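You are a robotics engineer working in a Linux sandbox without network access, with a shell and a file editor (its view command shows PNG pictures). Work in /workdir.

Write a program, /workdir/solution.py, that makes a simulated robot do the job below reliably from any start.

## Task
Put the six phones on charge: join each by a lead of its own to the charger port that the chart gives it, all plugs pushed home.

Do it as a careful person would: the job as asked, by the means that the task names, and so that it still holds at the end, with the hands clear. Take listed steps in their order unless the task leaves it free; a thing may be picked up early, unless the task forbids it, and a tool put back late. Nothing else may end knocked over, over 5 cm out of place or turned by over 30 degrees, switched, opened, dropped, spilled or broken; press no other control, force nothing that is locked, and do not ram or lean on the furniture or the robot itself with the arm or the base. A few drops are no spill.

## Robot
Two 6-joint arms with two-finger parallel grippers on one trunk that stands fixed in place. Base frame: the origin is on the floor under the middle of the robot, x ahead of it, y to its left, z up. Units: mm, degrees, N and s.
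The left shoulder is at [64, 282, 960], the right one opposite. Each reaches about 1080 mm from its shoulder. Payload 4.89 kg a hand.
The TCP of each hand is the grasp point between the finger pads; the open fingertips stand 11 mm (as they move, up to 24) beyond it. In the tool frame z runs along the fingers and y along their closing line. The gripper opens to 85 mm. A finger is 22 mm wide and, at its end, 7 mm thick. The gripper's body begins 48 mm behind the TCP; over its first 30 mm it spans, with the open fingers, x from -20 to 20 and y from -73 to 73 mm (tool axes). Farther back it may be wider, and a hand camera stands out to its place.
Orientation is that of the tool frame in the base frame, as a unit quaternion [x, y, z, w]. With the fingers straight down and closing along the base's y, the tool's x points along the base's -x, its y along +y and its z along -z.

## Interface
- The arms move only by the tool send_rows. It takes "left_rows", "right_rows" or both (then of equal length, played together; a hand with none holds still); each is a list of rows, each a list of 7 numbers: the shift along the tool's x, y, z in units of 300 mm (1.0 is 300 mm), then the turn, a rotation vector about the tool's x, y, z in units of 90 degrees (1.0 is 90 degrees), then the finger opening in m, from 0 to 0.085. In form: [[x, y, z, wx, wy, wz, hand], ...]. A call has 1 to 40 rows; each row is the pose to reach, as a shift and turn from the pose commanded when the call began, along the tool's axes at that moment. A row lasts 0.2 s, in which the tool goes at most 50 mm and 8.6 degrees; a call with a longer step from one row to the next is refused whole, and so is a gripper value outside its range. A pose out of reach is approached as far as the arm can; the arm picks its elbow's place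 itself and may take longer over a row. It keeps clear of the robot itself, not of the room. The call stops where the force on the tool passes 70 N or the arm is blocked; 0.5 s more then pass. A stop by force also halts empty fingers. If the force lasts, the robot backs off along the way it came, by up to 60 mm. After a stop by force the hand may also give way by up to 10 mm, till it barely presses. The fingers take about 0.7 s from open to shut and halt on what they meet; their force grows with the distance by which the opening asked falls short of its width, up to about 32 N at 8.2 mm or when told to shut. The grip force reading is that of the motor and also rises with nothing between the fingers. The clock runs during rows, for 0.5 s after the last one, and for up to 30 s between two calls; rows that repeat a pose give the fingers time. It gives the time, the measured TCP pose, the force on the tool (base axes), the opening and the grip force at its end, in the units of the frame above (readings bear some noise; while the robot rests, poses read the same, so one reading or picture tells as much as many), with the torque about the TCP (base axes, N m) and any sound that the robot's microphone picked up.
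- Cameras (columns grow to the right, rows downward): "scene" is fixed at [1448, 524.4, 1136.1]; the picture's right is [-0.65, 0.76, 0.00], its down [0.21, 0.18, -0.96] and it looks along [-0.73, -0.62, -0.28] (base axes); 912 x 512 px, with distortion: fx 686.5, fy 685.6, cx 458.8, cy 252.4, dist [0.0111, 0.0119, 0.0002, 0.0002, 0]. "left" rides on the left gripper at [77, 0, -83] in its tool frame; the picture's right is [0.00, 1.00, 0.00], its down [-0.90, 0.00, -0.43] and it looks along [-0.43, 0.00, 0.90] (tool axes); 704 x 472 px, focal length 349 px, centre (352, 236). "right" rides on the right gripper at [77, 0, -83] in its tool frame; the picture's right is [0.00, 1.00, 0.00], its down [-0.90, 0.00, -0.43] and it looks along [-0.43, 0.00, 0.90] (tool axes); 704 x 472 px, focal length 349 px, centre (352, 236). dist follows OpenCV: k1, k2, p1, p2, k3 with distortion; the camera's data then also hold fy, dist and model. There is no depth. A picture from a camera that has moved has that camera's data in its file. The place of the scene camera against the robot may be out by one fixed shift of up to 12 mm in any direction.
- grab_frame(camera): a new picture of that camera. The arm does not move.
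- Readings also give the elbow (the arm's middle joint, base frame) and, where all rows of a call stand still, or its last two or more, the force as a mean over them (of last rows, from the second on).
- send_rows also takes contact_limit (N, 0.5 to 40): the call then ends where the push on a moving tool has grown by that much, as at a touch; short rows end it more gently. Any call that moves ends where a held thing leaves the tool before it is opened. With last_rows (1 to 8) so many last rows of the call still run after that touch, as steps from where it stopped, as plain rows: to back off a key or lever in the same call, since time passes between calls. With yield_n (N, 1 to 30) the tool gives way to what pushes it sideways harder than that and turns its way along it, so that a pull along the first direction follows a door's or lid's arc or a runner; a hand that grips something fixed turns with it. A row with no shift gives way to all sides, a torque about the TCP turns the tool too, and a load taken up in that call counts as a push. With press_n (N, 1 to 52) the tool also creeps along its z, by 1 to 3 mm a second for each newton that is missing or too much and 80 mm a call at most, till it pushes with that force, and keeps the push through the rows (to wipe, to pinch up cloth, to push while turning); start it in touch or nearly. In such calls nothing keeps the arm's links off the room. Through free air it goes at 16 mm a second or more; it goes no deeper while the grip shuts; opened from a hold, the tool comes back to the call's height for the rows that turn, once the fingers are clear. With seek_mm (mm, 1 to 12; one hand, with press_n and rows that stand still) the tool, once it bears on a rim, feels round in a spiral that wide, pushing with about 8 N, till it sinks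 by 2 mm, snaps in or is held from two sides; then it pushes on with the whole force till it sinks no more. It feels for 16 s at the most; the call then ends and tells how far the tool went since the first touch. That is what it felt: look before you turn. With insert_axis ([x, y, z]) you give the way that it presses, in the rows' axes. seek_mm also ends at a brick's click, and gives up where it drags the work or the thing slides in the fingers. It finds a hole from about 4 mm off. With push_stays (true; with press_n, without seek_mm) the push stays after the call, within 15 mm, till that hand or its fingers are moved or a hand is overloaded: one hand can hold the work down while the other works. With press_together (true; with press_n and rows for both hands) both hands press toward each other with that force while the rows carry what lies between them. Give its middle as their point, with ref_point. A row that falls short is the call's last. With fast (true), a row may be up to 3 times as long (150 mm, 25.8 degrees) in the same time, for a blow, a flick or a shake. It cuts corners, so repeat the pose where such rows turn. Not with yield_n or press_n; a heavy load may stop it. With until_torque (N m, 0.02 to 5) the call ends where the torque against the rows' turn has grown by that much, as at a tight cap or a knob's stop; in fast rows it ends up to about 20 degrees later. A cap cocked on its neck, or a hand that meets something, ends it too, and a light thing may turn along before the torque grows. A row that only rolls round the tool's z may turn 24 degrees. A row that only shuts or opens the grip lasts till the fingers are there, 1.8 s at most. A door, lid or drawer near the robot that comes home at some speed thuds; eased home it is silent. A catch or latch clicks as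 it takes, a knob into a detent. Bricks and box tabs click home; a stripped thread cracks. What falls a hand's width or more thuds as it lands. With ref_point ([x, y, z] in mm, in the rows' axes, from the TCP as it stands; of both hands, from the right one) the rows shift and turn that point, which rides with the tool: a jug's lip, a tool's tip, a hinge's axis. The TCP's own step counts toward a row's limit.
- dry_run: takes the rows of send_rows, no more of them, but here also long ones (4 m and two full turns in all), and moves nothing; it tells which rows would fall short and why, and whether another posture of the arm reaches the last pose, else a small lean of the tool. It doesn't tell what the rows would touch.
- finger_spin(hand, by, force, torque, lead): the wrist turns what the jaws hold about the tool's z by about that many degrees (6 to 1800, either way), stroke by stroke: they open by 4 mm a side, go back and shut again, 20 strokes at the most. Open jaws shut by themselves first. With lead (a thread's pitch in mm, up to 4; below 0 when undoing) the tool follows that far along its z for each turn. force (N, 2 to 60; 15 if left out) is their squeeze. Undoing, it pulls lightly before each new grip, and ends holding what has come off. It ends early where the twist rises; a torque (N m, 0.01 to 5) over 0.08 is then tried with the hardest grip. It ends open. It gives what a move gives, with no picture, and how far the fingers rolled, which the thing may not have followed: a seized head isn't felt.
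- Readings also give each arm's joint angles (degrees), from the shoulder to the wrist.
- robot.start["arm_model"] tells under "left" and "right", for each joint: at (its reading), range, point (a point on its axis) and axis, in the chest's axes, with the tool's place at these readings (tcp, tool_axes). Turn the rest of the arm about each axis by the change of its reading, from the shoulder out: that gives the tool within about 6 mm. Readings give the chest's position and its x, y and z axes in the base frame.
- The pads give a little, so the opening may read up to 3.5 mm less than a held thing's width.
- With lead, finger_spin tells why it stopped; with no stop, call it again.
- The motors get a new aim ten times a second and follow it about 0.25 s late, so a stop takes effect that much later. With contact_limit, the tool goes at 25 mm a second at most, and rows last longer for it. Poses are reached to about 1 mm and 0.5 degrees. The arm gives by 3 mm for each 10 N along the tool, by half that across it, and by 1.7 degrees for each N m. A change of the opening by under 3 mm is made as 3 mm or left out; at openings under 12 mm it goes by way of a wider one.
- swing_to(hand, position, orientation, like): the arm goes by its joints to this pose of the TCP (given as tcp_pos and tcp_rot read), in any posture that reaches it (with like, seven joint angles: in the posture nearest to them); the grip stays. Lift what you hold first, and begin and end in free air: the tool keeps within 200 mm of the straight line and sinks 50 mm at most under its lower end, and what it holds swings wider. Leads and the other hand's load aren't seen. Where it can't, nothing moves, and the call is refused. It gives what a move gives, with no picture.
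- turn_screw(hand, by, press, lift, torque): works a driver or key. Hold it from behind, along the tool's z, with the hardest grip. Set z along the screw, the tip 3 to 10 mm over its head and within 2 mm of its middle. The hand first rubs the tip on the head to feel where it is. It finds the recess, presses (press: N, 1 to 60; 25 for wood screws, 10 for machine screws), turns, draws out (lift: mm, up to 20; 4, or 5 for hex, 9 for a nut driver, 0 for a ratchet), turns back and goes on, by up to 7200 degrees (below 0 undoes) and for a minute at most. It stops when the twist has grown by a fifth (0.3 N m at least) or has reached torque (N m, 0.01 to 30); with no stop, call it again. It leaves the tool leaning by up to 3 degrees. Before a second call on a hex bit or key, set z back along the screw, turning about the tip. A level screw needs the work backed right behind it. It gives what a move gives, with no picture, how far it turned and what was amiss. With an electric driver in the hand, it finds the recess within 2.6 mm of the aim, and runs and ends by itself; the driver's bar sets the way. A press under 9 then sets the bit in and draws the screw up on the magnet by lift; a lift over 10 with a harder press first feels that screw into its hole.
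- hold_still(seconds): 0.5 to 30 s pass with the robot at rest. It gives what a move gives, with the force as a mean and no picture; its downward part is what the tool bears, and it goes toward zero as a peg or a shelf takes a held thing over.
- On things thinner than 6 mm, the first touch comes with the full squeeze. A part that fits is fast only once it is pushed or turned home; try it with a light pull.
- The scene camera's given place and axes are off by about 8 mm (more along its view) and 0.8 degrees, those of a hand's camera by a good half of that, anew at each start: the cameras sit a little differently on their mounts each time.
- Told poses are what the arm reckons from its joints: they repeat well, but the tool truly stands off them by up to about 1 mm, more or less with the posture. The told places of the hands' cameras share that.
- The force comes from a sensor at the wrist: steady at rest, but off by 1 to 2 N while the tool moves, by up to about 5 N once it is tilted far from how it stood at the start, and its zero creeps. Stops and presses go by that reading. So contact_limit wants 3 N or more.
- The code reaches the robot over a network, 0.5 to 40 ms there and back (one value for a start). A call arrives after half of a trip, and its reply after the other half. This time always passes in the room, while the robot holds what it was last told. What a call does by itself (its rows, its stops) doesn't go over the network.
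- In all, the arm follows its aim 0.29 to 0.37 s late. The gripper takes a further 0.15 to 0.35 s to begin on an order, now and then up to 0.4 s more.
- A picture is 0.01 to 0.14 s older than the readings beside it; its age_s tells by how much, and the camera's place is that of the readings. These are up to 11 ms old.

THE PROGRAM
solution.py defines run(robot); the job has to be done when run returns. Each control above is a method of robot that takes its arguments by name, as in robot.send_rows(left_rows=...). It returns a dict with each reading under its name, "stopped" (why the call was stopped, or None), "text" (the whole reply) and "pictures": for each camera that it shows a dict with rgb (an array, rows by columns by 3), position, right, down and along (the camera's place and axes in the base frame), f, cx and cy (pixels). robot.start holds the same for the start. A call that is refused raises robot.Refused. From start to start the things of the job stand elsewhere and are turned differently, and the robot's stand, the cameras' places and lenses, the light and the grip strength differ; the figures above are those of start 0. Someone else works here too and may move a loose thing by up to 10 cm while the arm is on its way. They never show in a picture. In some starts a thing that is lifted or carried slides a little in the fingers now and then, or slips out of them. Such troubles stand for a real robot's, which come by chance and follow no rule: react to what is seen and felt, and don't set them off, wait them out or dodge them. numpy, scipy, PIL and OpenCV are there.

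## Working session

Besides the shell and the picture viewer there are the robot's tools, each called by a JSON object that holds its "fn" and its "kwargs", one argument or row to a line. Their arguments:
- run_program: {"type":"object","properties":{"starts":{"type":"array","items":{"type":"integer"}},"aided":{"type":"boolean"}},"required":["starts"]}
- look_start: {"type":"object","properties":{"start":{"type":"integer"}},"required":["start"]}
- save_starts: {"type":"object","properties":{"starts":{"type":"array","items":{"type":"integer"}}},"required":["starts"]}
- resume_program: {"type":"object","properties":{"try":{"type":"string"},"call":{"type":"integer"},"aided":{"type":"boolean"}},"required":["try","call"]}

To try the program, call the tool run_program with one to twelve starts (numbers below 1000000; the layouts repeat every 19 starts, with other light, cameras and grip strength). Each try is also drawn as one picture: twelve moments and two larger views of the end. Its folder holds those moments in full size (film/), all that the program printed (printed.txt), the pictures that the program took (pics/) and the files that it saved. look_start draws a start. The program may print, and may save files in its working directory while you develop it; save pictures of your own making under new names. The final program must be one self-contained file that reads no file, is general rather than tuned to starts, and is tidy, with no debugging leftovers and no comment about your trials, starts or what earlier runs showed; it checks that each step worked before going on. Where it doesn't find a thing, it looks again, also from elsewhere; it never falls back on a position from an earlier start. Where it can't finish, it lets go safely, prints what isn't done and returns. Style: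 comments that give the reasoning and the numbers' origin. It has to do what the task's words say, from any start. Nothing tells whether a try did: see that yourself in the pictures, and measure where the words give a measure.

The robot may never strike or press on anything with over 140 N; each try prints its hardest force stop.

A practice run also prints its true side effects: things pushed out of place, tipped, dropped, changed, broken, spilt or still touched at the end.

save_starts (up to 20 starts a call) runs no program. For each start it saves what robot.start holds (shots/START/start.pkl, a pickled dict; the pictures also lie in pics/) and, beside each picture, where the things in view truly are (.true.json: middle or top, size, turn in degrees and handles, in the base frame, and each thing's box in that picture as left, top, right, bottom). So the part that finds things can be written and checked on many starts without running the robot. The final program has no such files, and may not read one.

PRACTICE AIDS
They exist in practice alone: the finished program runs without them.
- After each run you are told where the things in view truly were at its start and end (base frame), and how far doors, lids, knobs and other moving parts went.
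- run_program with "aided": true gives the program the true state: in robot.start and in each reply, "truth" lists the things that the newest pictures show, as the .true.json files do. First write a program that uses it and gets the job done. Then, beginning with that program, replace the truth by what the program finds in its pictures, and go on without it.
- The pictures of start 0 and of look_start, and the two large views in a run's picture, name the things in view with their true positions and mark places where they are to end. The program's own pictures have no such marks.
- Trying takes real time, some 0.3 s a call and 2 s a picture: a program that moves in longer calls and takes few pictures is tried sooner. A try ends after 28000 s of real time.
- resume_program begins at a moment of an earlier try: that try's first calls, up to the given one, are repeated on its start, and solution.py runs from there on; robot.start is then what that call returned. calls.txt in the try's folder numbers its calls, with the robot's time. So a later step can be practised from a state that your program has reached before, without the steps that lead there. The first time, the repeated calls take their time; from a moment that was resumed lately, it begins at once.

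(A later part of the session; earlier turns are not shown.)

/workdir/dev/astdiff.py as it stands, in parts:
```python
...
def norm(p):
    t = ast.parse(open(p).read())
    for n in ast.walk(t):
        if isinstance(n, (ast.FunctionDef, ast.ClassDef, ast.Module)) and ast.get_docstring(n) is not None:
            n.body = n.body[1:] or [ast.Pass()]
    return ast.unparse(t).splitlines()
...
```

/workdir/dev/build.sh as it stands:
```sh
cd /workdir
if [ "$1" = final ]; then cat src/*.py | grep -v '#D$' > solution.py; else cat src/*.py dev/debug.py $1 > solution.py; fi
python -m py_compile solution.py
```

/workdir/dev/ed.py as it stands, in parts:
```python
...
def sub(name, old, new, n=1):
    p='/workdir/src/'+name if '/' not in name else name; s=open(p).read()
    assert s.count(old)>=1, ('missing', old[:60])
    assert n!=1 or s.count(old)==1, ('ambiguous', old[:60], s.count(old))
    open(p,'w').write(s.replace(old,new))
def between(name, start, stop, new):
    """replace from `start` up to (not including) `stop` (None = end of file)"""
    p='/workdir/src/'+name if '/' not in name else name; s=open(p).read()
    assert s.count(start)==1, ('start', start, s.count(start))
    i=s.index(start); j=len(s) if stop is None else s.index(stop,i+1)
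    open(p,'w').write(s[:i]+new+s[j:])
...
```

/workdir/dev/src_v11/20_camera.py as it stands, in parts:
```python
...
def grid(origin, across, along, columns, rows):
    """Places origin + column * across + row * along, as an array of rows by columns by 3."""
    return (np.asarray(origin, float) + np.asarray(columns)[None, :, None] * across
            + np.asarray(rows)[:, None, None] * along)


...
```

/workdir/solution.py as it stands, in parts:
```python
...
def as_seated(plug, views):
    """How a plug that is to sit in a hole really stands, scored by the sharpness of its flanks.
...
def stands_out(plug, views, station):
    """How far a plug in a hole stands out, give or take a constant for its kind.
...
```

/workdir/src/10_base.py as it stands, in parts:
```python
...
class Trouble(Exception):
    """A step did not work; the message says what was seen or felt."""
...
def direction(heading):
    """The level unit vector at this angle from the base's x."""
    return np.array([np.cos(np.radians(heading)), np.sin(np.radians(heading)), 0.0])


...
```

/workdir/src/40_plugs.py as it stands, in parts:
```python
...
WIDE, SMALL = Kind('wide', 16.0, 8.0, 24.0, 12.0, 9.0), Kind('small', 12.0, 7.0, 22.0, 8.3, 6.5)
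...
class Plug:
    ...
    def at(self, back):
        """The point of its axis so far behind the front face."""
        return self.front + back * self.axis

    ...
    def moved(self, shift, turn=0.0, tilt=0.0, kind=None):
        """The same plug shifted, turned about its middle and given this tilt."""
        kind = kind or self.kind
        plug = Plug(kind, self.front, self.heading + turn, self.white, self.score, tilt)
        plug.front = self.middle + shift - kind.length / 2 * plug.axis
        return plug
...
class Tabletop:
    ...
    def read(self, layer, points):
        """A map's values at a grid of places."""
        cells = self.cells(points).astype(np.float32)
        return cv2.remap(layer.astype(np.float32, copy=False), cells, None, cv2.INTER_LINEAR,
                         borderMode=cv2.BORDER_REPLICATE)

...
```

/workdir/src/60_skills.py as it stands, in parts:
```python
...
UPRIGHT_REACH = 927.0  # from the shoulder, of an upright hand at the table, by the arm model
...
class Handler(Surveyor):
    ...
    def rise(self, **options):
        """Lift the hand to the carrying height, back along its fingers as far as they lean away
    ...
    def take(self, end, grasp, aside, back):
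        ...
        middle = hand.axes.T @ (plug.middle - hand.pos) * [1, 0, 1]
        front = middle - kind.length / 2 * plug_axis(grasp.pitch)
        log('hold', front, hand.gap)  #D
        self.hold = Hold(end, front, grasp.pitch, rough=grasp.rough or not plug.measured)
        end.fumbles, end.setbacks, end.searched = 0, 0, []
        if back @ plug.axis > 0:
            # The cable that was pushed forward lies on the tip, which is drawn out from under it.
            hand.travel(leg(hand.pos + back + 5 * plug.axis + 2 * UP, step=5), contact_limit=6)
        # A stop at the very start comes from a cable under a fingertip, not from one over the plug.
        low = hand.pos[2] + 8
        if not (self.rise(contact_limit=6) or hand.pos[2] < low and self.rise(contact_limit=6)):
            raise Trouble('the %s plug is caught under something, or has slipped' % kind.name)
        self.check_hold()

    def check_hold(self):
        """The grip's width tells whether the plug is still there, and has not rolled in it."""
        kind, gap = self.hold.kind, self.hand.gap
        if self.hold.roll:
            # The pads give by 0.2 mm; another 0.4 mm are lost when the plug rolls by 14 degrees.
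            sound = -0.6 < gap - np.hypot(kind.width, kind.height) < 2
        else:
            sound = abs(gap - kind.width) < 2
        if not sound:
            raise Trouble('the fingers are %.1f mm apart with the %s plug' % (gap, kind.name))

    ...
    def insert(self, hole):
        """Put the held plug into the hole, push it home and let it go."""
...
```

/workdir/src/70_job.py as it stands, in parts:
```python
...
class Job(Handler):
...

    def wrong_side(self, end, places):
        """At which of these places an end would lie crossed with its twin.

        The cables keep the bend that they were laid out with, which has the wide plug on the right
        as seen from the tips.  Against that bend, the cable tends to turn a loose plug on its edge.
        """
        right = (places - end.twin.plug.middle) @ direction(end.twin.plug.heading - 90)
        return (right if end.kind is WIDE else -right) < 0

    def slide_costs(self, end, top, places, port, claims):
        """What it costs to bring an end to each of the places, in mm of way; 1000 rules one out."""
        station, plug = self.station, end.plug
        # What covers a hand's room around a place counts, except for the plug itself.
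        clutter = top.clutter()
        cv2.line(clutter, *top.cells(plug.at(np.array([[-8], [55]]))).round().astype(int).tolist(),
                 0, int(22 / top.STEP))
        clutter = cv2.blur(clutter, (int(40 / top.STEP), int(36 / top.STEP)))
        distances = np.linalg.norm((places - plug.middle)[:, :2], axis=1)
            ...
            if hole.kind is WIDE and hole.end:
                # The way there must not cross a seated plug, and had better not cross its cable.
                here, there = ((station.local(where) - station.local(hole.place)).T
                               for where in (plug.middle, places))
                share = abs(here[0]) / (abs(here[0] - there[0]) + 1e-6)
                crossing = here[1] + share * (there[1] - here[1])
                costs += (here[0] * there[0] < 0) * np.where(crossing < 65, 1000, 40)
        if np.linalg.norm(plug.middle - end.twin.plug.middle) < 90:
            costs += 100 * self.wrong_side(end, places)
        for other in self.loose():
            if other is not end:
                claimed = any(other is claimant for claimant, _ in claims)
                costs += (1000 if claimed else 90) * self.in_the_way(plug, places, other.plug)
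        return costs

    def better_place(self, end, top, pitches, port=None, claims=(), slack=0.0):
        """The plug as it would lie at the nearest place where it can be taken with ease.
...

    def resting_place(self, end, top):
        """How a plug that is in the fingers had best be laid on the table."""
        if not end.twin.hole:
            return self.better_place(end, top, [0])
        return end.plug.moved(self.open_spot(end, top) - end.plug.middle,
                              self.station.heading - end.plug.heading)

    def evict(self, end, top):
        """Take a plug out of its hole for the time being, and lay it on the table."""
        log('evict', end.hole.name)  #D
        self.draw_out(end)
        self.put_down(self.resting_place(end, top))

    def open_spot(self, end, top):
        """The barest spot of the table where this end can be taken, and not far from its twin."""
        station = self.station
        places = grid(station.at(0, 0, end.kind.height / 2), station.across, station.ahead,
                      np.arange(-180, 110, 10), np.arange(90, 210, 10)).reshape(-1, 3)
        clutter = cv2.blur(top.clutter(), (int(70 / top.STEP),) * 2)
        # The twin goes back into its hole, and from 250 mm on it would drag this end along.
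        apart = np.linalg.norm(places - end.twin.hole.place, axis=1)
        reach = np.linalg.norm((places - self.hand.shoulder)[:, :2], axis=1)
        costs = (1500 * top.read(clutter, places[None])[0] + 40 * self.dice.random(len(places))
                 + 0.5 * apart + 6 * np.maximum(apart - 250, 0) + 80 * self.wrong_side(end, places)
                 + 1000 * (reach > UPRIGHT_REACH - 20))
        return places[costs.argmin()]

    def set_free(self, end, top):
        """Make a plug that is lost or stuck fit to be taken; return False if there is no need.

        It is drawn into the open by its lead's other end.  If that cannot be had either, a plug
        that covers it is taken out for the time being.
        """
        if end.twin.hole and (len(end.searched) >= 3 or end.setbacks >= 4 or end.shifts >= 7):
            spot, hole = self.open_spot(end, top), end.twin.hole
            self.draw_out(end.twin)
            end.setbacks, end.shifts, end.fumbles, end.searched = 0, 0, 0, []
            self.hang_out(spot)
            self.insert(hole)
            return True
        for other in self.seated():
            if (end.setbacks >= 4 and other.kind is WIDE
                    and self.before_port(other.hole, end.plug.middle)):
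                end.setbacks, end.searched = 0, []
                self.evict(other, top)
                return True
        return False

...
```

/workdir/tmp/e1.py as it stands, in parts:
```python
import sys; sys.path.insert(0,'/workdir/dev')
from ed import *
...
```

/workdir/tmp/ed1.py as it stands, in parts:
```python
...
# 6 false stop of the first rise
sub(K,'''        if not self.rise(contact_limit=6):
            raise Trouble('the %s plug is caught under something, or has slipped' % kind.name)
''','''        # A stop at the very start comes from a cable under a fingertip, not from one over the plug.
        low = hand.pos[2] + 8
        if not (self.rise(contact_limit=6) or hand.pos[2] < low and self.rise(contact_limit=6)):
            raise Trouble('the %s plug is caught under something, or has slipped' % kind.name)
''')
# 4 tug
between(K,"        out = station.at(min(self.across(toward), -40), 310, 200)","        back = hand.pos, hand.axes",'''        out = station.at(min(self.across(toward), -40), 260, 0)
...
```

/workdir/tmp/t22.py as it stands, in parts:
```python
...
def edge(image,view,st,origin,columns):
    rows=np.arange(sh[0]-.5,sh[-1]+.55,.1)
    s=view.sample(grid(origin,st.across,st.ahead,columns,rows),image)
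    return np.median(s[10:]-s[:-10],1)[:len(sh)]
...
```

```bash
cd /workdir; cp -r src dev/src_v12a; python - <<'E'
import sys
sys.path.insert(0,'/workdir/dev')
from ed import *
between(K,"        # A stop at the very start comes from a cable under a fingertip","    def check_hold(",
'''        if not self.rise(contact_limit=6):
            # Mostly the gripper has only brushed a cable, but that may have shifted the plug in it.
            self.hold.rough = True
            if not self.rise(contact_limit=14):
                raise Trouble('the %s plug is caught under something, or has slipped' % kind.name)
        self.check_hold()

''')
between(J,"    def wrong_side(self","    def slide_costs(",'''    def wrong_side(self, end, places):
        """By how much an end would lie crossed with its twin at each of these places.

        The cables keep the bend that they were laid out with, which has the wide plug on the right
        as seen from the tips.  Against that bend, the cable tends to turn a loose plug on its edge.
        """
        right = (places - end.twin.plug.middle) @ direction(end.twin.plug.heading - 90)
        return np.maximum(-right if end.kind is WIDE else right, 0)

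''')
sub(J,"costs += 100 * self.wrong_side(end, places)","costs += 100 * (self.wrong_side(end, places) > 0)")
between(J,"    def resting_place(","    def evict(",'''    def resting_place(self, end, top):
        """How a plug that is in the fingers had best be laid on the table: in the open if its twin
        is out of the way and its cable allows, or else near where it was."""
        spot = self.open_spot(end, top) if end.twin.hole else None
        if spot is None or self.wrong_side(end, spot) > 30:
            return self.better_place(end, top, [0])
        return end.plug.moved(spot - end.plug.middle, self.station.heading - end.plug.heading)

''')
between(J,"    def open_spot(","    def set_free(",'''    def open_spot(self, end, top, slack=0.0):
        """The barest spot of the table where this end can be taken, and not far from its twin.

        With `slack` it may lie so far out of reach, at the cost of being slid in from there.
        """
        station = self.station
        places = grid(station.at(0, 0, end.kind.height / 2), station.across, station.ahead,
                      np.arange(-180, 190, 10), np.arange(90, 210, 10)).reshape(-1, 3)
        clutter = cv2.blur(top.clutter(), (int(70 / top.STEP),) * 2)
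        # The twin goes back into its hole, and from 250 mm on it would drag this end along.
        apart = np.linalg.norm(places - end.twin.hole.place, axis=1)
        beyond = np.linalg.norm((places - self.hand.shoulder)[:, :2], axis=1) + 20 - UPRIGHT_REACH
        costs = (1500 * top.read(clutter, places[None])[0] + 40 * self.dice.random(len(places))
                 + 0.5 * apart + 6 * np.maximum(apart - 250, 0) + 2 * self.wrong_side(end, places)
                 + (beyond > 0) * (40 + beyond) + 1000 * (beyond > slack))
        return places[costs.argmin()]

''')
sub(J,"spot, hole = self.open_spot(end, top), end.twin.hole","spot, hole = self.open_spot(end, top, slack=90), end.twin.hole")
E
grep -n "def clutter" -A14 src/40_plugs.py; grep -n "class Tabletop" -A40 src/40_plugs.py | head -60; ls runs/041_start247/state_* runs/044_start322/state_* runs/037_start193/state_* | tr '\n' ' '
```

```text
164:    def clutter(self):
165-        """A map of where there is no bare table."""
166-        return np.where(self.on_table > 0, self.cover, 1).astype(np.float32)
167-
168-    def without(self, plugs):
169-        """The map of colours without these plugs; a cable of the other colour on them stays."""
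170-        layers = [self.colours[..., white] * self.seen for white in (0, 1)]
171-        for plug in plugs:
172-            side = direction(plug.heading - 90)
173-            for point, girth in zip(*plug.spine()):
174-                box = np.array([(girth + 1.5) * side, 3 * plug.axis, girth / 2 * UP])
175-                corners = point + np.array(list(itertools.product((-1, 1), repeat=3))) @ box
176-                cells = cv2.convexHull(self.cells(self.as_seen(corners)).round().astype(np.int32))
177-                metal = (point - plug.front) @ plug.axis < 0
178-                for layer in layers if metal else [layers[int(plug.white)]]:
101:class Tabletop:
102-    """What one picture shows of the table in front of the station, as maps at 0.5 mm a cell.
103-
104-    `cover` tells how much of a cell is not wood, and `colours` parts that into black and white.
105-    """
106-
107-    STEP = 0.5
108-
109-    def __init__(self, view, station):
110-        self.eye, self.station = view.pos, station
111-        self.height = station.table + 4.0  # half way up a plug
112-        self.origin = station.at(-330, -46, 4.0)
113-        places = grid(self.origin, station.across, station.ahead, np.arange(0, 720, self.STEP),
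114-                      np.arange(0, 366, self.STEP))
115-        rgb = view.sample(places)
116-        self.seen = ((view.sample(places, view.clear_of_open_fingers()) > 250)
117-                     & ~station.hides(view.pos, places[::4, ::4]).repeat(4, 0).repeat(4, 1))
118-        # White, black and metal all lack the wood's yellow, so the share of it that is missing
119-        # in a cell tells how much of the cell is covered, however blurred the picture is.
120-        yellow = rgb[..., 0] - rgb[..., 2] * station.cast
121-        bright = rgb.mean(2) + 1
122-        tint = tints(rgb[::4, ::4])
123-        wood = wood_tint(tint[self.seen[::4, ::4]])
124-        bare = (unlikeness(tint, wood) < 0.12) & self.seen[::4, ::4]
125-        bare = cv2.erode(bare.astype(np.uint8), np.ones((3, 3), np.uint8)).astype(np.float32)
126-
127-        def of_bare_wood(values):
128-            """The values as the wood close by has them, in whatever shade lies there."""
129-            total, weight = (
130-                cv2.GaussianBlur(layer, (0, 0), 3) + 0.01 * cv2.GaussianBlur(layer, (0, 0), 15)
131-                for layer in (values[::4, ::4] * bare, bare))
132-            usual = np.median(values[::4, ::4][bare > 0]) if bare.any() else 1.0
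133-            return cv2.resize((total + 1e-5 * usual) / (weight + 1e-5), values.shape[::-1])
134-
135-        self.cover = np.clip(1.25 * (0.9 - yellow / np.maximum(of_bare_wood(yellow), 3)), 0, 1)
136-        self.cover[~self.seen] = 0.4
137-        # In log brightness, black plugs lie 0.55 or more under the wood's and white ones above it.
138-        whiteness = np.clip((np.log(bright / of_bare_wood(bright)) + 0.35) / 0.45, 0, 1)
139-        whiteness[~self.seen] = 0.5
140-        self.colours = self.cover[..., None] * np.dstack([1 - whiteness, whiteness])
141-        # The table's top is the hull of the wood; the dark floor beyond it is no plug.
runs/037_start193/state_021.pkl runs/037_start193/state_040.pkl runs/037_start193/state_059.pkl runs/037_start193/state_078.pkl runs/037_start193/state_101.pkl runs/037_start193/state_113.pkl runs/037_start193/state_124.pkl runs/037_start193/state_143.pkl runs/037_start193/state_185.pkl runs/037_start193/state_195.pkl runs/037_start193/state_215.pkl runs/037_start193/state_238.pkl runs/037_start193/state_248.pkl runs/037_start193/state_258.pkl runs/037_start193/state_281.pkl runs/037_start193/state_288.pkl runs/037_start193/state_299.pkl runs/037_start193/state_310.pkl runs/037_start193/state_329.pkl runs/037_start193/state_336.pkl runs/037_start193/state_347.pkl runs/037_start193/state_365.pkl runs/037_start193/state_375.pkl runs/037_start193/state_398.pkl runs/037_start193/state_421.pkl runs/037_start193/state_447.pkl runs/037_start193/state_466.pkl runs/037_start193/state_482.pkl runs/037_start193/state_505.pkl runs/037_start193/state_521.pkl runs/037_start193/state_545.pkl runs/037_start193/state_577.pkl runs/037_start193/state_589.pkl runs/037_start193/state_601.pkl runs/037_start193/state_612.pkl runs/037_start193/state_646.pkl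 runs/041_start247/state_021.pkl runs/041_start247/state_040.pkl runs/041_start247/state_060.pkl runs/041_start247/state_083.pkl runs/041_start247/state_110.pkl runs/041_start247/state_126.pkl runs/041_start247/state_141.pkl runs/041_start247/state_156.pkl runs/041_start247/state_179.pkl runs/041_start247/state_194.pkl runs/041_start247/state_209.pkl runs/041_start247/state_229.pkl runs/041_start247/state_244.pkl runs/041_start247/state_259.pkl runs/041_start247/state_274.pkl runs/041_start247/state_297.pkl runs/041_start247/state_327.pkl runs/041_start247/state_345.pkl runs/041_start247/state_372.pkl runs/041_start247/state_387.pkl runs/041_start247/state_398.pkl runs/041_start247/state_418.pkl runs/041_start247/state_437.pkl runs/041_start247/state_456.pkl runs/041_start247/state_475.pkl runs/044_start322/state_021.pkl runs/044_start322/state_040.pkl runs/044_start322/state_059.pkl runs/044_start322/state_081.pkl runs/044_start322/state_104.pkl runs/044_start322/state_116.pkl runs/044_start322/state_128.pkl runs/044_start322/state_147.pkl runs/044_start322/state_162.pkl runs/044_start322/state_173.pkl runs/044_start322/state_188.pkl runs/044_start322/state_213.pkl runs/044_start322/state_224.pkl runs/044_start322/state_244.pkl runs/044_start322/state_255.pkl runs/044_start322/state_278.pkl runs/044_start322/state_289.pkl runs/044_start322/state_300.pkl runs/044_start322/state_307.pkl runs/044_start322/state_330.pkl runs/044_start322/state_341.pkl runs/044_start322/state_352.pkl runs/044_start322/state_400.pkl runs/044_start322/state_411.pkl runs/044_start322/state_434.pkl runs/044_start322/state_457.pkl runs/044_start322/state_480.pkl runs/044_start322/state_503.pkl runs/044_start322/state_523.pkl runs/044_start322/state_547.pkl runs/044_start322/state_570.pkl runs/044_start322/state_593.pkl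 runs/044_start322/state_604.pkl runs/044_start322/state_615.pkl runs/044_start322/state_626.pkl runs/044_start322/state_649.pkl runs/044_start322/state_660.pkl runs/044_start322/state_671.pkl runs/044_start322/state_682.pkl runs/044_start322/state_705.pkl runs/044_start322/state_716.pkl runs/044_start322/state_727.pkl 
```

```bash
cd /workdir; for r in runs/03[7-9]_* runs/04[0134]_*; do [ -f $r/log.txt ] || continue; echo "== ${r#runs/} L$(( ${r##*start} % 19 )): $(python dev/s.py ${r#runs/} | grep "port1" | sed -E 's/\[[0-9]+\]//g; s/ q[0-9.]+//g' | grep -o "w[wb]([0-9,-]*[^)]*)>port1\|>([0-9,-]*\|take[0-9,-]*\|hang\|OK\|TROUBLE" | sed 's/>port1//' | tr '\n' ' ' | cut -c1-230)"; done
```

```text
== 037_start190 L0: ww(984,-28,130) >(926,-33,105 ww(947,-48,131) take-15,-5,10 TROUBLE ww(956,-47,136) take0,-20,6 OK 
== 037_start193 L3: ww(944,12,118) >(901,-12,105 ww(883,-9,95) take0,10,0 TROUBLE ww(889,18,151) TROUBLE ww(889,18,151) TROUBLE ww(889,18,151) hang OK ww(816,73,160) TROUBLE ww(816,73,160) TROUBLE ww(816,73,160) TROUBLE ww(816,73,160) hang OK ww(806,
== 037_start198 L8: ww(964,-59,105) take-15,10,10 OK 
== 037_start200 L10: ww(966,-50,123) >(925,-32,105 ww(944,-47,117) take-15,10,8 TROUBLE ww(980,-50,146) >(920,-42,105 ww(926,-49,108) take-5,10,4 TROUBLE ww(904,-39,106) take0,0,2 OK 
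== 037_start202 L12: ww(971,-33,133) >(929,-43,105 ww(944,-57,118) take-20,10,6 TROUBLE ww(920,-46,109) take0,10,4 TROUBLE ww(909,-43,105) take0,-5,4 OK 
== 037_start205 L15: ww(966,-29,139) take10,-25,4 TROUBLE ww(909,-30,85) take0,10,0 OK 
== 037_start206 L16: ww(963,-53,106) take-15,10,10 OK 
== 037_start207 L17: ww(956,-13,51) take0,20,0 OK ww(902,-9,65) take0,0,0 OK 
== 038_start210 L1: ww(895,-73,109) take0,0,0 OK 
== 038_start211 L2: ww(995,-101,124) >(938,-81,105 ww(965,-122,106) >(938,-91,103 ww(950,-108,84) take0,10,2 OK 
== 038_start212 L3: ww(935,-2,112) >(898,8,105 ww(970,-40,110) >(908,-27,105 ww(936,-41,94) take0,15,4 TROUBLE ww(944,-48,98) take0,15,6 OK 
== 038_start213 L4: ww(991,-157,120) >(955,-142,105 ww(960,-146,107) take0,0,6 OK 
== 038_start214 L5: ww(972,-16,135) >(920,-33,105 ww(952,-58,114) >(920,-43,105 ww(938,-56,108) take-10,10,6 OK 
== 038_start215 L6: ww(957,-2,169) >(926,-51,119 ww(942,-56,135) take5,-5,6 OK 
== 038_start218 L9: ww(971,-37,136) >(911,-32,105 ww(950,-58,123) >(906,-32,105 ww(937,-57,116) take-20,10,6 OK 
== 038_start219 L10: ww(967,-48,126) >(921,-33,105 ww(950,-57,117) >(916,-33,105 ww(948,-59,116) >(911,-33,105 ww(936,-55,108) take-15,15,2 OK 
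== 038_start220 L11: ww(971,-38,122) >(920,-29,105 ww(944,-44,108) take-5,10,8 OK 
== 038_start221 L12: ww(969,-35,131) >(920,-33,105 ww(945,-52,120) >(920,-43,105 ww(937,-56,115) take-20,15,4 OK 
== 038_start223 L14: ww(974,-35,132) >(925,-42,105 ww(940,-55,114) take-15,10,6 OK 
== 038_start224 L15: ww(967,-67,108) >(920,-42,105 ww(946,-57,93) take0,15,4 OK 
== 039_start16 L16: ww(963,-57,106) >(926,-43,104 ww(944,-52,97) take-5,10,6 OK 
== 039_start17 L17: ww(956,-14,51) take0,20,0 OK 
== 039_start5 L5: ww(940,5,79) take-5,20,2 OK 
== 039_start8 L8: ww(967,-56,119) >(920,-31,105 ww(924,-33,105) take0,15,4 TROUBLE ww(958,-47,123) >(915,-31,105 ww(924,-31,112) take0,10,6 TROUBLE ww(805,93,90) take0,15,0 TROUBLE ww(801,82,36 z752.9 t-16.3) take5,15,0 TROUBLE ww(800,83,34 z752.7 
== 041_start236 L8: ww(967,-62,115) >(924,-42,105 ww(947,-58,122) >(919,-42,105 ww(941,-58,120) >(909,-37,105 ww(929,-50,116) take0,-5,6 TROUBLE ww(936,-55,121) take-20,10,6 OK 
== 041_start238 L10: ww(968,-46,126) >(925,-42,105 ww(947,-59,116) >(920,-42,105 ww(938,-55,114) take-20,15,4 OK 
== 041_start245 L17: ww(956,-15,51) take0,20,0 OK 
== 041_start247 L0: ww(949,18,118) >(909,-7,105 ww(967,-52,116) >(919,-42,105 ww(944,-59,120) >(909,-32,105 ww(941,-55,120) take-20,10,6 TROUBLE ww(954,-69,125) >(909,-42,105 ww(953,-69,125) >(909,-42,105 ww(953,-68,125) >(904,-42,105 ww(946,-64,124)
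== 043_start314 L10: ww(966,-52,121) >(925,-41,105 ww(945,-58,117) >(920,-41,105 ww(920,-41,105) >(910,-31,105 ww(940,-51,117) take-10,0,8 OK 
== 043_start315 L11: ww(969,-47,119) >(921,-33,105 ww(951,-58,109) >(916,-33,105 ww(928,-41,100) take0,10,6 OK 
== 043_start316 L12: ww(969,-36,131) >(924,-41,105 ww(940,-56,115) >(919,-41,105 ww(938,-56,116) >(909,-36,105 ww(935,-56,114) take-15,10,4 OK 
== 043_start317 L13: ww(969,-62,115) >(924,-42,105 ww(940,-56,99) take-5,15,4 OK 
== 043_start318 L14: ww(977,-45,127) >(925,-43,105 ww(949,-60,121) >(920,-43,105 ww(941,-56,116) take-20,15,4 OK 
== 043_start319 L15: ww(968,-63,111) >(913,-23,105 ww(913,-21,104) take0,10,4 OK 
== 044_start315 L11: ww(972,-50,118) >(921,-33,105 ww(952,-59,109) >(916,-33,105 ww(933,-47,100) take0,10,6 TROUBLE ww(944,-56,105) take-10,10,6 OK 
== 044_start319 L15: ww(954,-56,83) take0,15,4 OK 
== 044_start320 L16: ww(959,-57,102) >(926,-38,100 ww(926,-38,100) take0,10,6 OK 
== 044_start321 L17: ww(959,-19,55) take0,20,0 OK 
== 044_start322 L18: ww(965,-61,114) >(920,-31,105 ww(958,-49,126) >(915,-31,105 ww(952,-55,119) >(910,-31,105 ww(948,-55,118) take-20,5,8 TROUBLE ww(815,83,90) TROUBLE ww(815,83,90) take0,20,0 TROUBLE ww(845,65,3 z752.4 t-16.1) TROUBLE ww(845,65,3 z7
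== 044_start323 L0: ww(948,16,117) >(915,-18,105 ww(948,-24,94) take-5,15,8 OK 
```

```bash
cd /workdir; for r in 041_start247 041_start236 044_start315 039_start8 038_start212; do python dev/s.py $r | grep "port1" | grep TROUBLE | head -2 | cut -c1-220; done; grep -n -B14 "TROUBLE" runs/041_start247/log.txt | cut -c1-170; sh dev/build.sh; echo runs/044_start322/state_188.pkl > dev/resume.txt
```

```text
S209[211][213][215] ww(941,-55,120 q0.71)>port1[217][219] q0.69 take-20,10,6 STOP:and): the held thing left the tool; the comma TROUBLE the fingers closed to 0.0 mm on the wide plug
S345[347] ww(929,-50,116 q0.74)>port1[349][351] q0.73 take0,-5,6 TROUBLE the fingers closed to 0.0 mm on the wide plug
S185[187] ww(933,-47,100 q0.77)>port1[189][191] q0.79 take0,10,6 TROUBLE something lies beside the wide plug
S583[585] ww(924,-33,105 q0.76)>port1[587][589] q0.76 e-24/0 take0,15,4 TROUBLE the fingers closed to 0.0 mm on the wide plug
S607[609][611][613] ww(924,-31,112 q0.71)>port1[615][617] q0.74 e0/12 take0,10,6[628] before level [ 0.6 -12. 0.6] 91.0 91 level 80 10 10 1.5 ins[633] [ -0.4 -10.6 7.5] 90.0 119[634] failed [ -0.4 -10.6 7.5] 90.0 119[638
S174[176] ww(936,-41,94 q0.73)>port1[178][180] q0.74 take0,15,4 TROUBLE something lies beside the wide plug
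368-    r 4 aim [924.1 -55.2 865.9] at [924.2 -55.8 865.8] F [ 0.5  0.4 -0.1] gap 85.3 t 432.3  
369-  picture 219
370-close ww(940,-55,119 q0.69)
371-   truth wide white plug [ 1.6 -0.2  0.9] 119.0 tilt 0
372-  way 0 0 0.05 of 0.05
373-take ww(940,-55,119 q0.69) -20 10 6
374-    r 6 aim [934.8 -61.2 811.1] at [935.  -61.6 811.6] F [ 0.2  0.3 -0.8] gap 0.0 t 434.9  
375-    r 11 aim [937.4 -54.6 776.8] at [937.6 -55.3 777. ] F [ 0.1  1.  -0.7] gap 0.0 t 437.8  
376-    r 1 aim [937.5 -54.8 776.9] at [937.6 -55.3 777. ] F [ 0.4  0.8 -0.9] gap 32.8 t 439.3  
377-    r 5 aim [937.4 -54.6 767.3] at [937.5 -54.3 768.3] F [-0.1  1.3 -0.1] gap 32.8 t 440.9  
378-    r 1 aim [937.5 -54.3 768.3] at [938.7 -53.  767.9] F [ 6.7  4.2 -0.1] gap 18.5 t 442.4  
379-    r 1 aim [938.7 -53.  767.9] at [938.7 -53.2 767.9] F [ 0.8  0.2 -1.2] gap 33.3 t 444.1  
380-    r 1 aim [937.4 -54.6 769.9] at [935.8 -55.2 769.4] F [ 0.1  2.6 -1.1] gap 32.8 t 445.3  
381-    r 1 aim [935.8 -55.2 769.4] at [936.2 -56.1 773. ] F [0.7 1.1 0.1] gap 0.0 t 447.1 stopped in row 1 (right hand): the held thing left the tool; the comma 
382:TROUBLE the fingers closed to 0.0 mm on the wide plug
```

{"fn": "resume_program", "kwargs": {
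  "try": "044_start322",
  "call": 188,
  "aided": true
}}

```text
start 322: the program ran to its end; ended at 890 s after 275 calls; force stops 0; side effects: none; picture: runs/045_start322/film.png
truly, at the start (base frame, mm): white charging lead middle [1017.0, 58.0, 742.0]; wide white plug middle [1036.0, -53.0, 744.0], turned 180.0 degrees; small white plug middle [997.0, -53.0, 743.0], turned 180.0 degrees; black charging lead middle [848.0, 143.0, 744.0]; wide black plug middle [911.0, 51.0, 744.0], turned -163.0 degrees; small black plug middle [878.0, 34.0, 743.0], turned -160.0 degrees; white charging lead middle [821.0, 131.0, 743.0]; wide white plug middle [832.0, 19.0, 744.0], turned 176.0 degrees; small white plug middle [794.0, 21.0, 743.0], turned 176.0 degrees; black charging lead middle [741.0, 81.0, 742.0]; wide black plug middle [768.0, -28.0, 744.0], turned -175.0 degrees; small black plug middle [731.0, -31.0, 743.0], turned -175.0 degrees; white charging lead middle [687.0, 98.0, 743.0]; wide white plug middle [696.0, -16.0, 744.0], turned 175.0 degrees; small white plug middle [658.0, -10.0, 743.0], turned 173.0 degrees; black charging lead middle [653.0, 163.0, 742.0]
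truly, at the end (base frame, mm): white charging lead middle [877.0, -10.0, 759.0]; wide white plug middle [915.0, -70.0, 766.0], turned 180.0 degrees; small white plug middle [911.0, -118.0, 809.0], turned 180.0 degrees; black charging lead middle [906.0, -38.0, 782.0]; wide black plug middle [819.0, -71.0, 766.0], turned -180.0 degrees; small black plug middle [990.0, -118.0, 809.0], turned -180.0 degrees; white charging lead middle [850.0, -41.0, 785.0]; wide white plug middle [867.0, -71.0, 766.0], turned -180.0 degrees; small white plug middle [757.0, -118.0, 808.0], turned 179.0 degrees; black charging lead middle [837.0, -5.0, 771.0]; wide black plug middle [771.0, -71.0, 766.0], turned 180.0 degrees; small black plug middle [833.0, -118.0, 809.0], turned -180.0 degrees; white charging lead middle [657.0, 1.0, 764.0]; wide white plug middle [675.0, -71.0, 766.0], turned 180.0 degrees; small white plug middle [677.0, -118.0, 809.0], turned -180.0 degrees; black charging lead middle [650.0, 2.0, 768.0]
Not done: [] troubles 1 []
```

```bash
cd /workdir; python dev/s.py 045_start322 | cut -c1-250 | head -4; grep TROUBLE runs/045_start322/log.txt; echo "MAX_STEPS = 7" > tmp/few.py; sh dev/build.sh tmp/few.py; echo runs/044_start322/state_255.pkl > dev/resume.txt
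```

```text
S188[190][192][194] ww(948,-55,118 q0.71)>port1[196][198] q0.71 e-6/0 take-20,5,8[207] before level [-0.4 -8.2 -0.7] 92.0 80 level 80 5 10 0.7 ins[212] [-0.5 -8.4 -0.4] 90.0 85[213] failed [-0.5 -8.4 -0.4] 90.0 85[217] before level [-0.7 -7.2 -1.4] 9
S240[242] ww(909,-51,104 q0.79)>port1[244][246] q0.77 e-12/0 take0,0,2[254] before level [ 0.3 -4.9 1.5] 91.0 80 level 80 0 10 -0.1 ins[259] [-0.5 -5. 0.9] 90.0 87 t4.8 OK [-0.7 4.2 0.3]
S263[265] HEARD: pop'] ins[273] [-0.5 0.1 0.2] 91.0 90 t6.6 OK [-0.5 0. 0.3]
TROUBLE the plug does not go into port 1
```

{"fn": "resume_program", "kwargs": {
  "try": "044_start322",
  "call": 255,
  "aided": true
}}

```text
start 322: the program ran to its end; ended at 780 s after 131 calls; force stops 0; side effects: none; picture: runs/046_start322/film.png
truly, at the start (base frame, mm): white charging lead middle [1017.0, 58.0, 742.0]; wide white plug middle [1036.0, -53.0, 744.0], turned 180.0 degrees; small white plug middle [997.0, -53.0, 743.0], turned 180.0 degrees; black charging lead middle [848.0, 143.0, 744.0]; wide black plug middle [911.0, 51.0, 744.0], turned -163.0 degrees; small black plug middle [878.0, 34.0, 743.0], turned -160.0 degrees; white charging lead middle [821.0, 131.0, 743.0]; wide white plug middle [832.0, 19.0, 744.0], turned 176.0 degrees; small white plug middle [794.0, 21.0, 743.0], turned 176.0 degrees; black charging lead middle [741.0, 81.0, 742.0]; wide black plug middle [768.0, -28.0, 744.0], turned -175.0 degrees; small black plug middle [731.0, -31.0, 743.0], turned -175.0 degrees; white charging lead middle [687.0, 98.0, 743.0]; wide white plug middle [696.0, -16.0, 744.0], turned 175.0 degrees; small white plug middle [658.0, -10.0, 743.0], turned 173.0 degrees; black charging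 lead middle [653.0, 163.0, 742.0]
truly, at the end (base frame, mm): white charging lead middle [891.0, 5.0, 775.0]; wide white plug middle [915.0, -70.0, 766.0], turned 180.0 degrees; small white plug middle [912.0, -118.0, 809.0], turned 179.0 degrees; black charging lead middle [894.0, -25.0, 778.0]; wide black plug middle [819.0, -71.0, 766.0], turned 180.0 degrees; small black plug middle [989.0, -118.0, 809.0], turned -180.0 degrees; white charging lead middle [837.0, -18.0, 778.0]; wide white plug middle [867.0, -70.0, 766.0], turned 180.0 degrees; small white plug middle [757.0, -118.0, 809.0], turned 179.0 degrees; black charging lead middle [827.0, 4.0, 790.0]; wide black plug middle [771.0, -71.0, 766.0], turned 180.0 degrees; small black plug middle [833.0, -118.0, 809.0], turned -180.0 degrees; white charging lead middle [708.0, 65.0, 750.0]; wide white plug middle [723.0, -71.0, 766.0], turned 180.0 degrees; small white plug middle [658.0, -10.0, 743.0], turned 177.0 degrees; black charging lead middle [668.0, 156.0, 742.0]
ABORT
Not done: ['port 5 is not joined to phone 1 from the robot', 'port 6 is not joined to phone 2 from the robot'] troubles 4 []
```

```bash
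cd /workdir && sh dev/build.sh final && wc -l solution.py && awk 'length>100 {print FILENAME": "FNR": "length}' solution.py; grep -n 'log(\|#D' solution.py | head; python -c "import ast;ast.parse(open('solution.py').read())"; python dev/s.py 046_start322 | cut -c1-220 | tail -80
```

```text
2364 solution.py
solution.py: 2158: 101
248:    red, green, blue = np.moveaxis(np.log(np.asarray(rgb, np.float32) + 6.0), -1, 0)
373:    maps = [np.log(view.rgb.max(2).astype(np.float32) + 4) for view in views]
685:        whiteness = np.clip((np.log(bright / of_bare_wood(bright)) + 0.35) / 0.45, 0, 1)
946:        own = np.log(rgb.min(2) + 10) if plug.white else -np.log(rgb.max(2) + 10)

S255[257] ww(982,-74,132 q0.77)>port1 HEARD: pop'] hang [934.9 43.2 743.4] [ 925. -11.2 1193.1] True ins[270] [ 0.1 -0.6 0.1] 90.0 92 t6.5 OK [-0.7 -0. 0. ]
S274[276] ww(943,40,146 q0.81)>port1[278][280] q0.80 shift ww(941,40,145>(910,4,105 sl0,-15,30 e-12/0
S285[287] ww(918,2,117 q0.80)>port1[289][291] q0.77 e-6/8 take0,10,8[302] before level [-0.4 -0.6 0.9] 91.0 90 level 80 10 10 1.3 ins[307] [ 0.1 -0.9 -1.2] 90.0 92 t10.6 OK [-0.8 -1.7 1.2]
S311[313] HEARD: pop'] ins[321] [-0.1 0.1 -0.2] 90.0 91 t7.0 OK [-1. -0.5 0.1]
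S325[327] wb(766,-22,106 q0.76)>port4[329][331] q0.75 e6/0 take0,0,0 ins side-43[340] [-0.1 -0.3 0.6] 90.0 89 t9.4 OK [-0.5 -0.5 -0.3]
S344[346] sb(729,-29,107 q0.74)>phone4[348][350] q0.76 take0,0,0 ins[359] [-0.7 -0.8 0.2] 90.0 90 t6.5 OK [-1. 0.1 -0.3]
S363[365] ww(696,-12,84 q0.82)>port6[367][369] q0.79 take0,0,0 ins[378] [-0.1 -1.3 0.6] 90.0 90 t8.3 OK [-0.6 0.5 0. ]
S382[383][386]
```

```bash
cd /workdir && sed -n 2140,2175p solution.py; grep -n "as_seated" src/*.py
```

```text
        del self.suspects[:1]
        if hole:
            self.insert(hole)

    def judge_seated(self):
        """Look at the seated plugs from close by, and note which of them are not home.

        A plug that is fast has 2 degrees of play sideways and 4 up and down; one that was levered
        out of its seat, which makes no sound, stands 6 degrees askew or more.  The bounds lie
        between these, with more room for the tilt, which shows poorly from above.  A plug can also
        creep straight out by 1 to 3 mm.  Those that are home measure up to 0.5 mm more than the
        median of their kind at the charger, and 1.1 mm at the phones.
        """
        heading, outs = self.station.heading, {}
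        views = self.look_around([(across, -25, 150, 0, 0, 0) for across in range(-230, 200, 70)])
        for end in self.seated():
            ideal = Plug(end.kind, end.hole.place, heading, end.white, 1.0)
            views.sort(key=lambda view: abs(self.across(view.pos) - self.across(ideal.front)))
            plug, outs[end] = as_seated(ideal, views[:3]), stands_out(ideal, views[:3], self.station)
            skew = np.hypot(wrapped(plug.heading - heading) / 3.6, plug.tilt / 11)
            # The flanks of a black plug in deep shade still score 0.4; under half that, it is gone.
            end.skew = skew if plug.score > 0.2 else 1.5
            turned = plug.heading if skew > 1 and plug.score > 0.2 else heading
            end.plug = Plug(end.kind, end.plug.front, turned, end.white, 1.0)
        for end in outs:
            usual = np.median([outs[other] for other in outs if other.kind is end.kind])
            # If it looks the same after two firm pushes, it is the picture that misleads.
            end.short = outs[end] - usual > (0.7 if end.kind is WIDE else 1.2) and end.pushes < 2

    def inspect(self):
        """Suspect the plug that stands most askew, or else push home those that stand out; tell
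        whether there was nothing of the kind to do."""
        self.judge_seated()
        askew = [end for end in self.seated() if end.skew > 1 and end.doubts < 2]
        if askew:
            self.suspects = [max(askew, key=lambda end: end.skew)]
src/40_plugs.py:339:def as_seated(plug, views):
src/70_job.py:314:            plug, outs[end] = as_seated(ideal, views[:3]), stands_out(ideal, views[:3], self.station)
```

```bash
cd /workdir && python - <<'E'
p='src/70_job.py'
s=open(p).read()
old="            plug, outs[end] = as_seated(ideal, views[:3]), stands_out(ideal, views[:3], self.station)\n"
new="            plug = as_seated(ideal, views[:3])\n            outs[end] = stands_out(ideal, views[:3], self.station)\n"
assert old in s
open(p,'w').write(s.replace(old,new))
E
sh dev/build.sh final && awk 'length>100 {print FILENAME": "FNR": "length}' solution.py; python -m pyflakes solution.py 2>&1 | head; cp solution.py tmp/final_v12.py; rm -rf dev/src_v12; cp -r src dev/src_v12
```

```text
python3.13: No module named pyflakes
```

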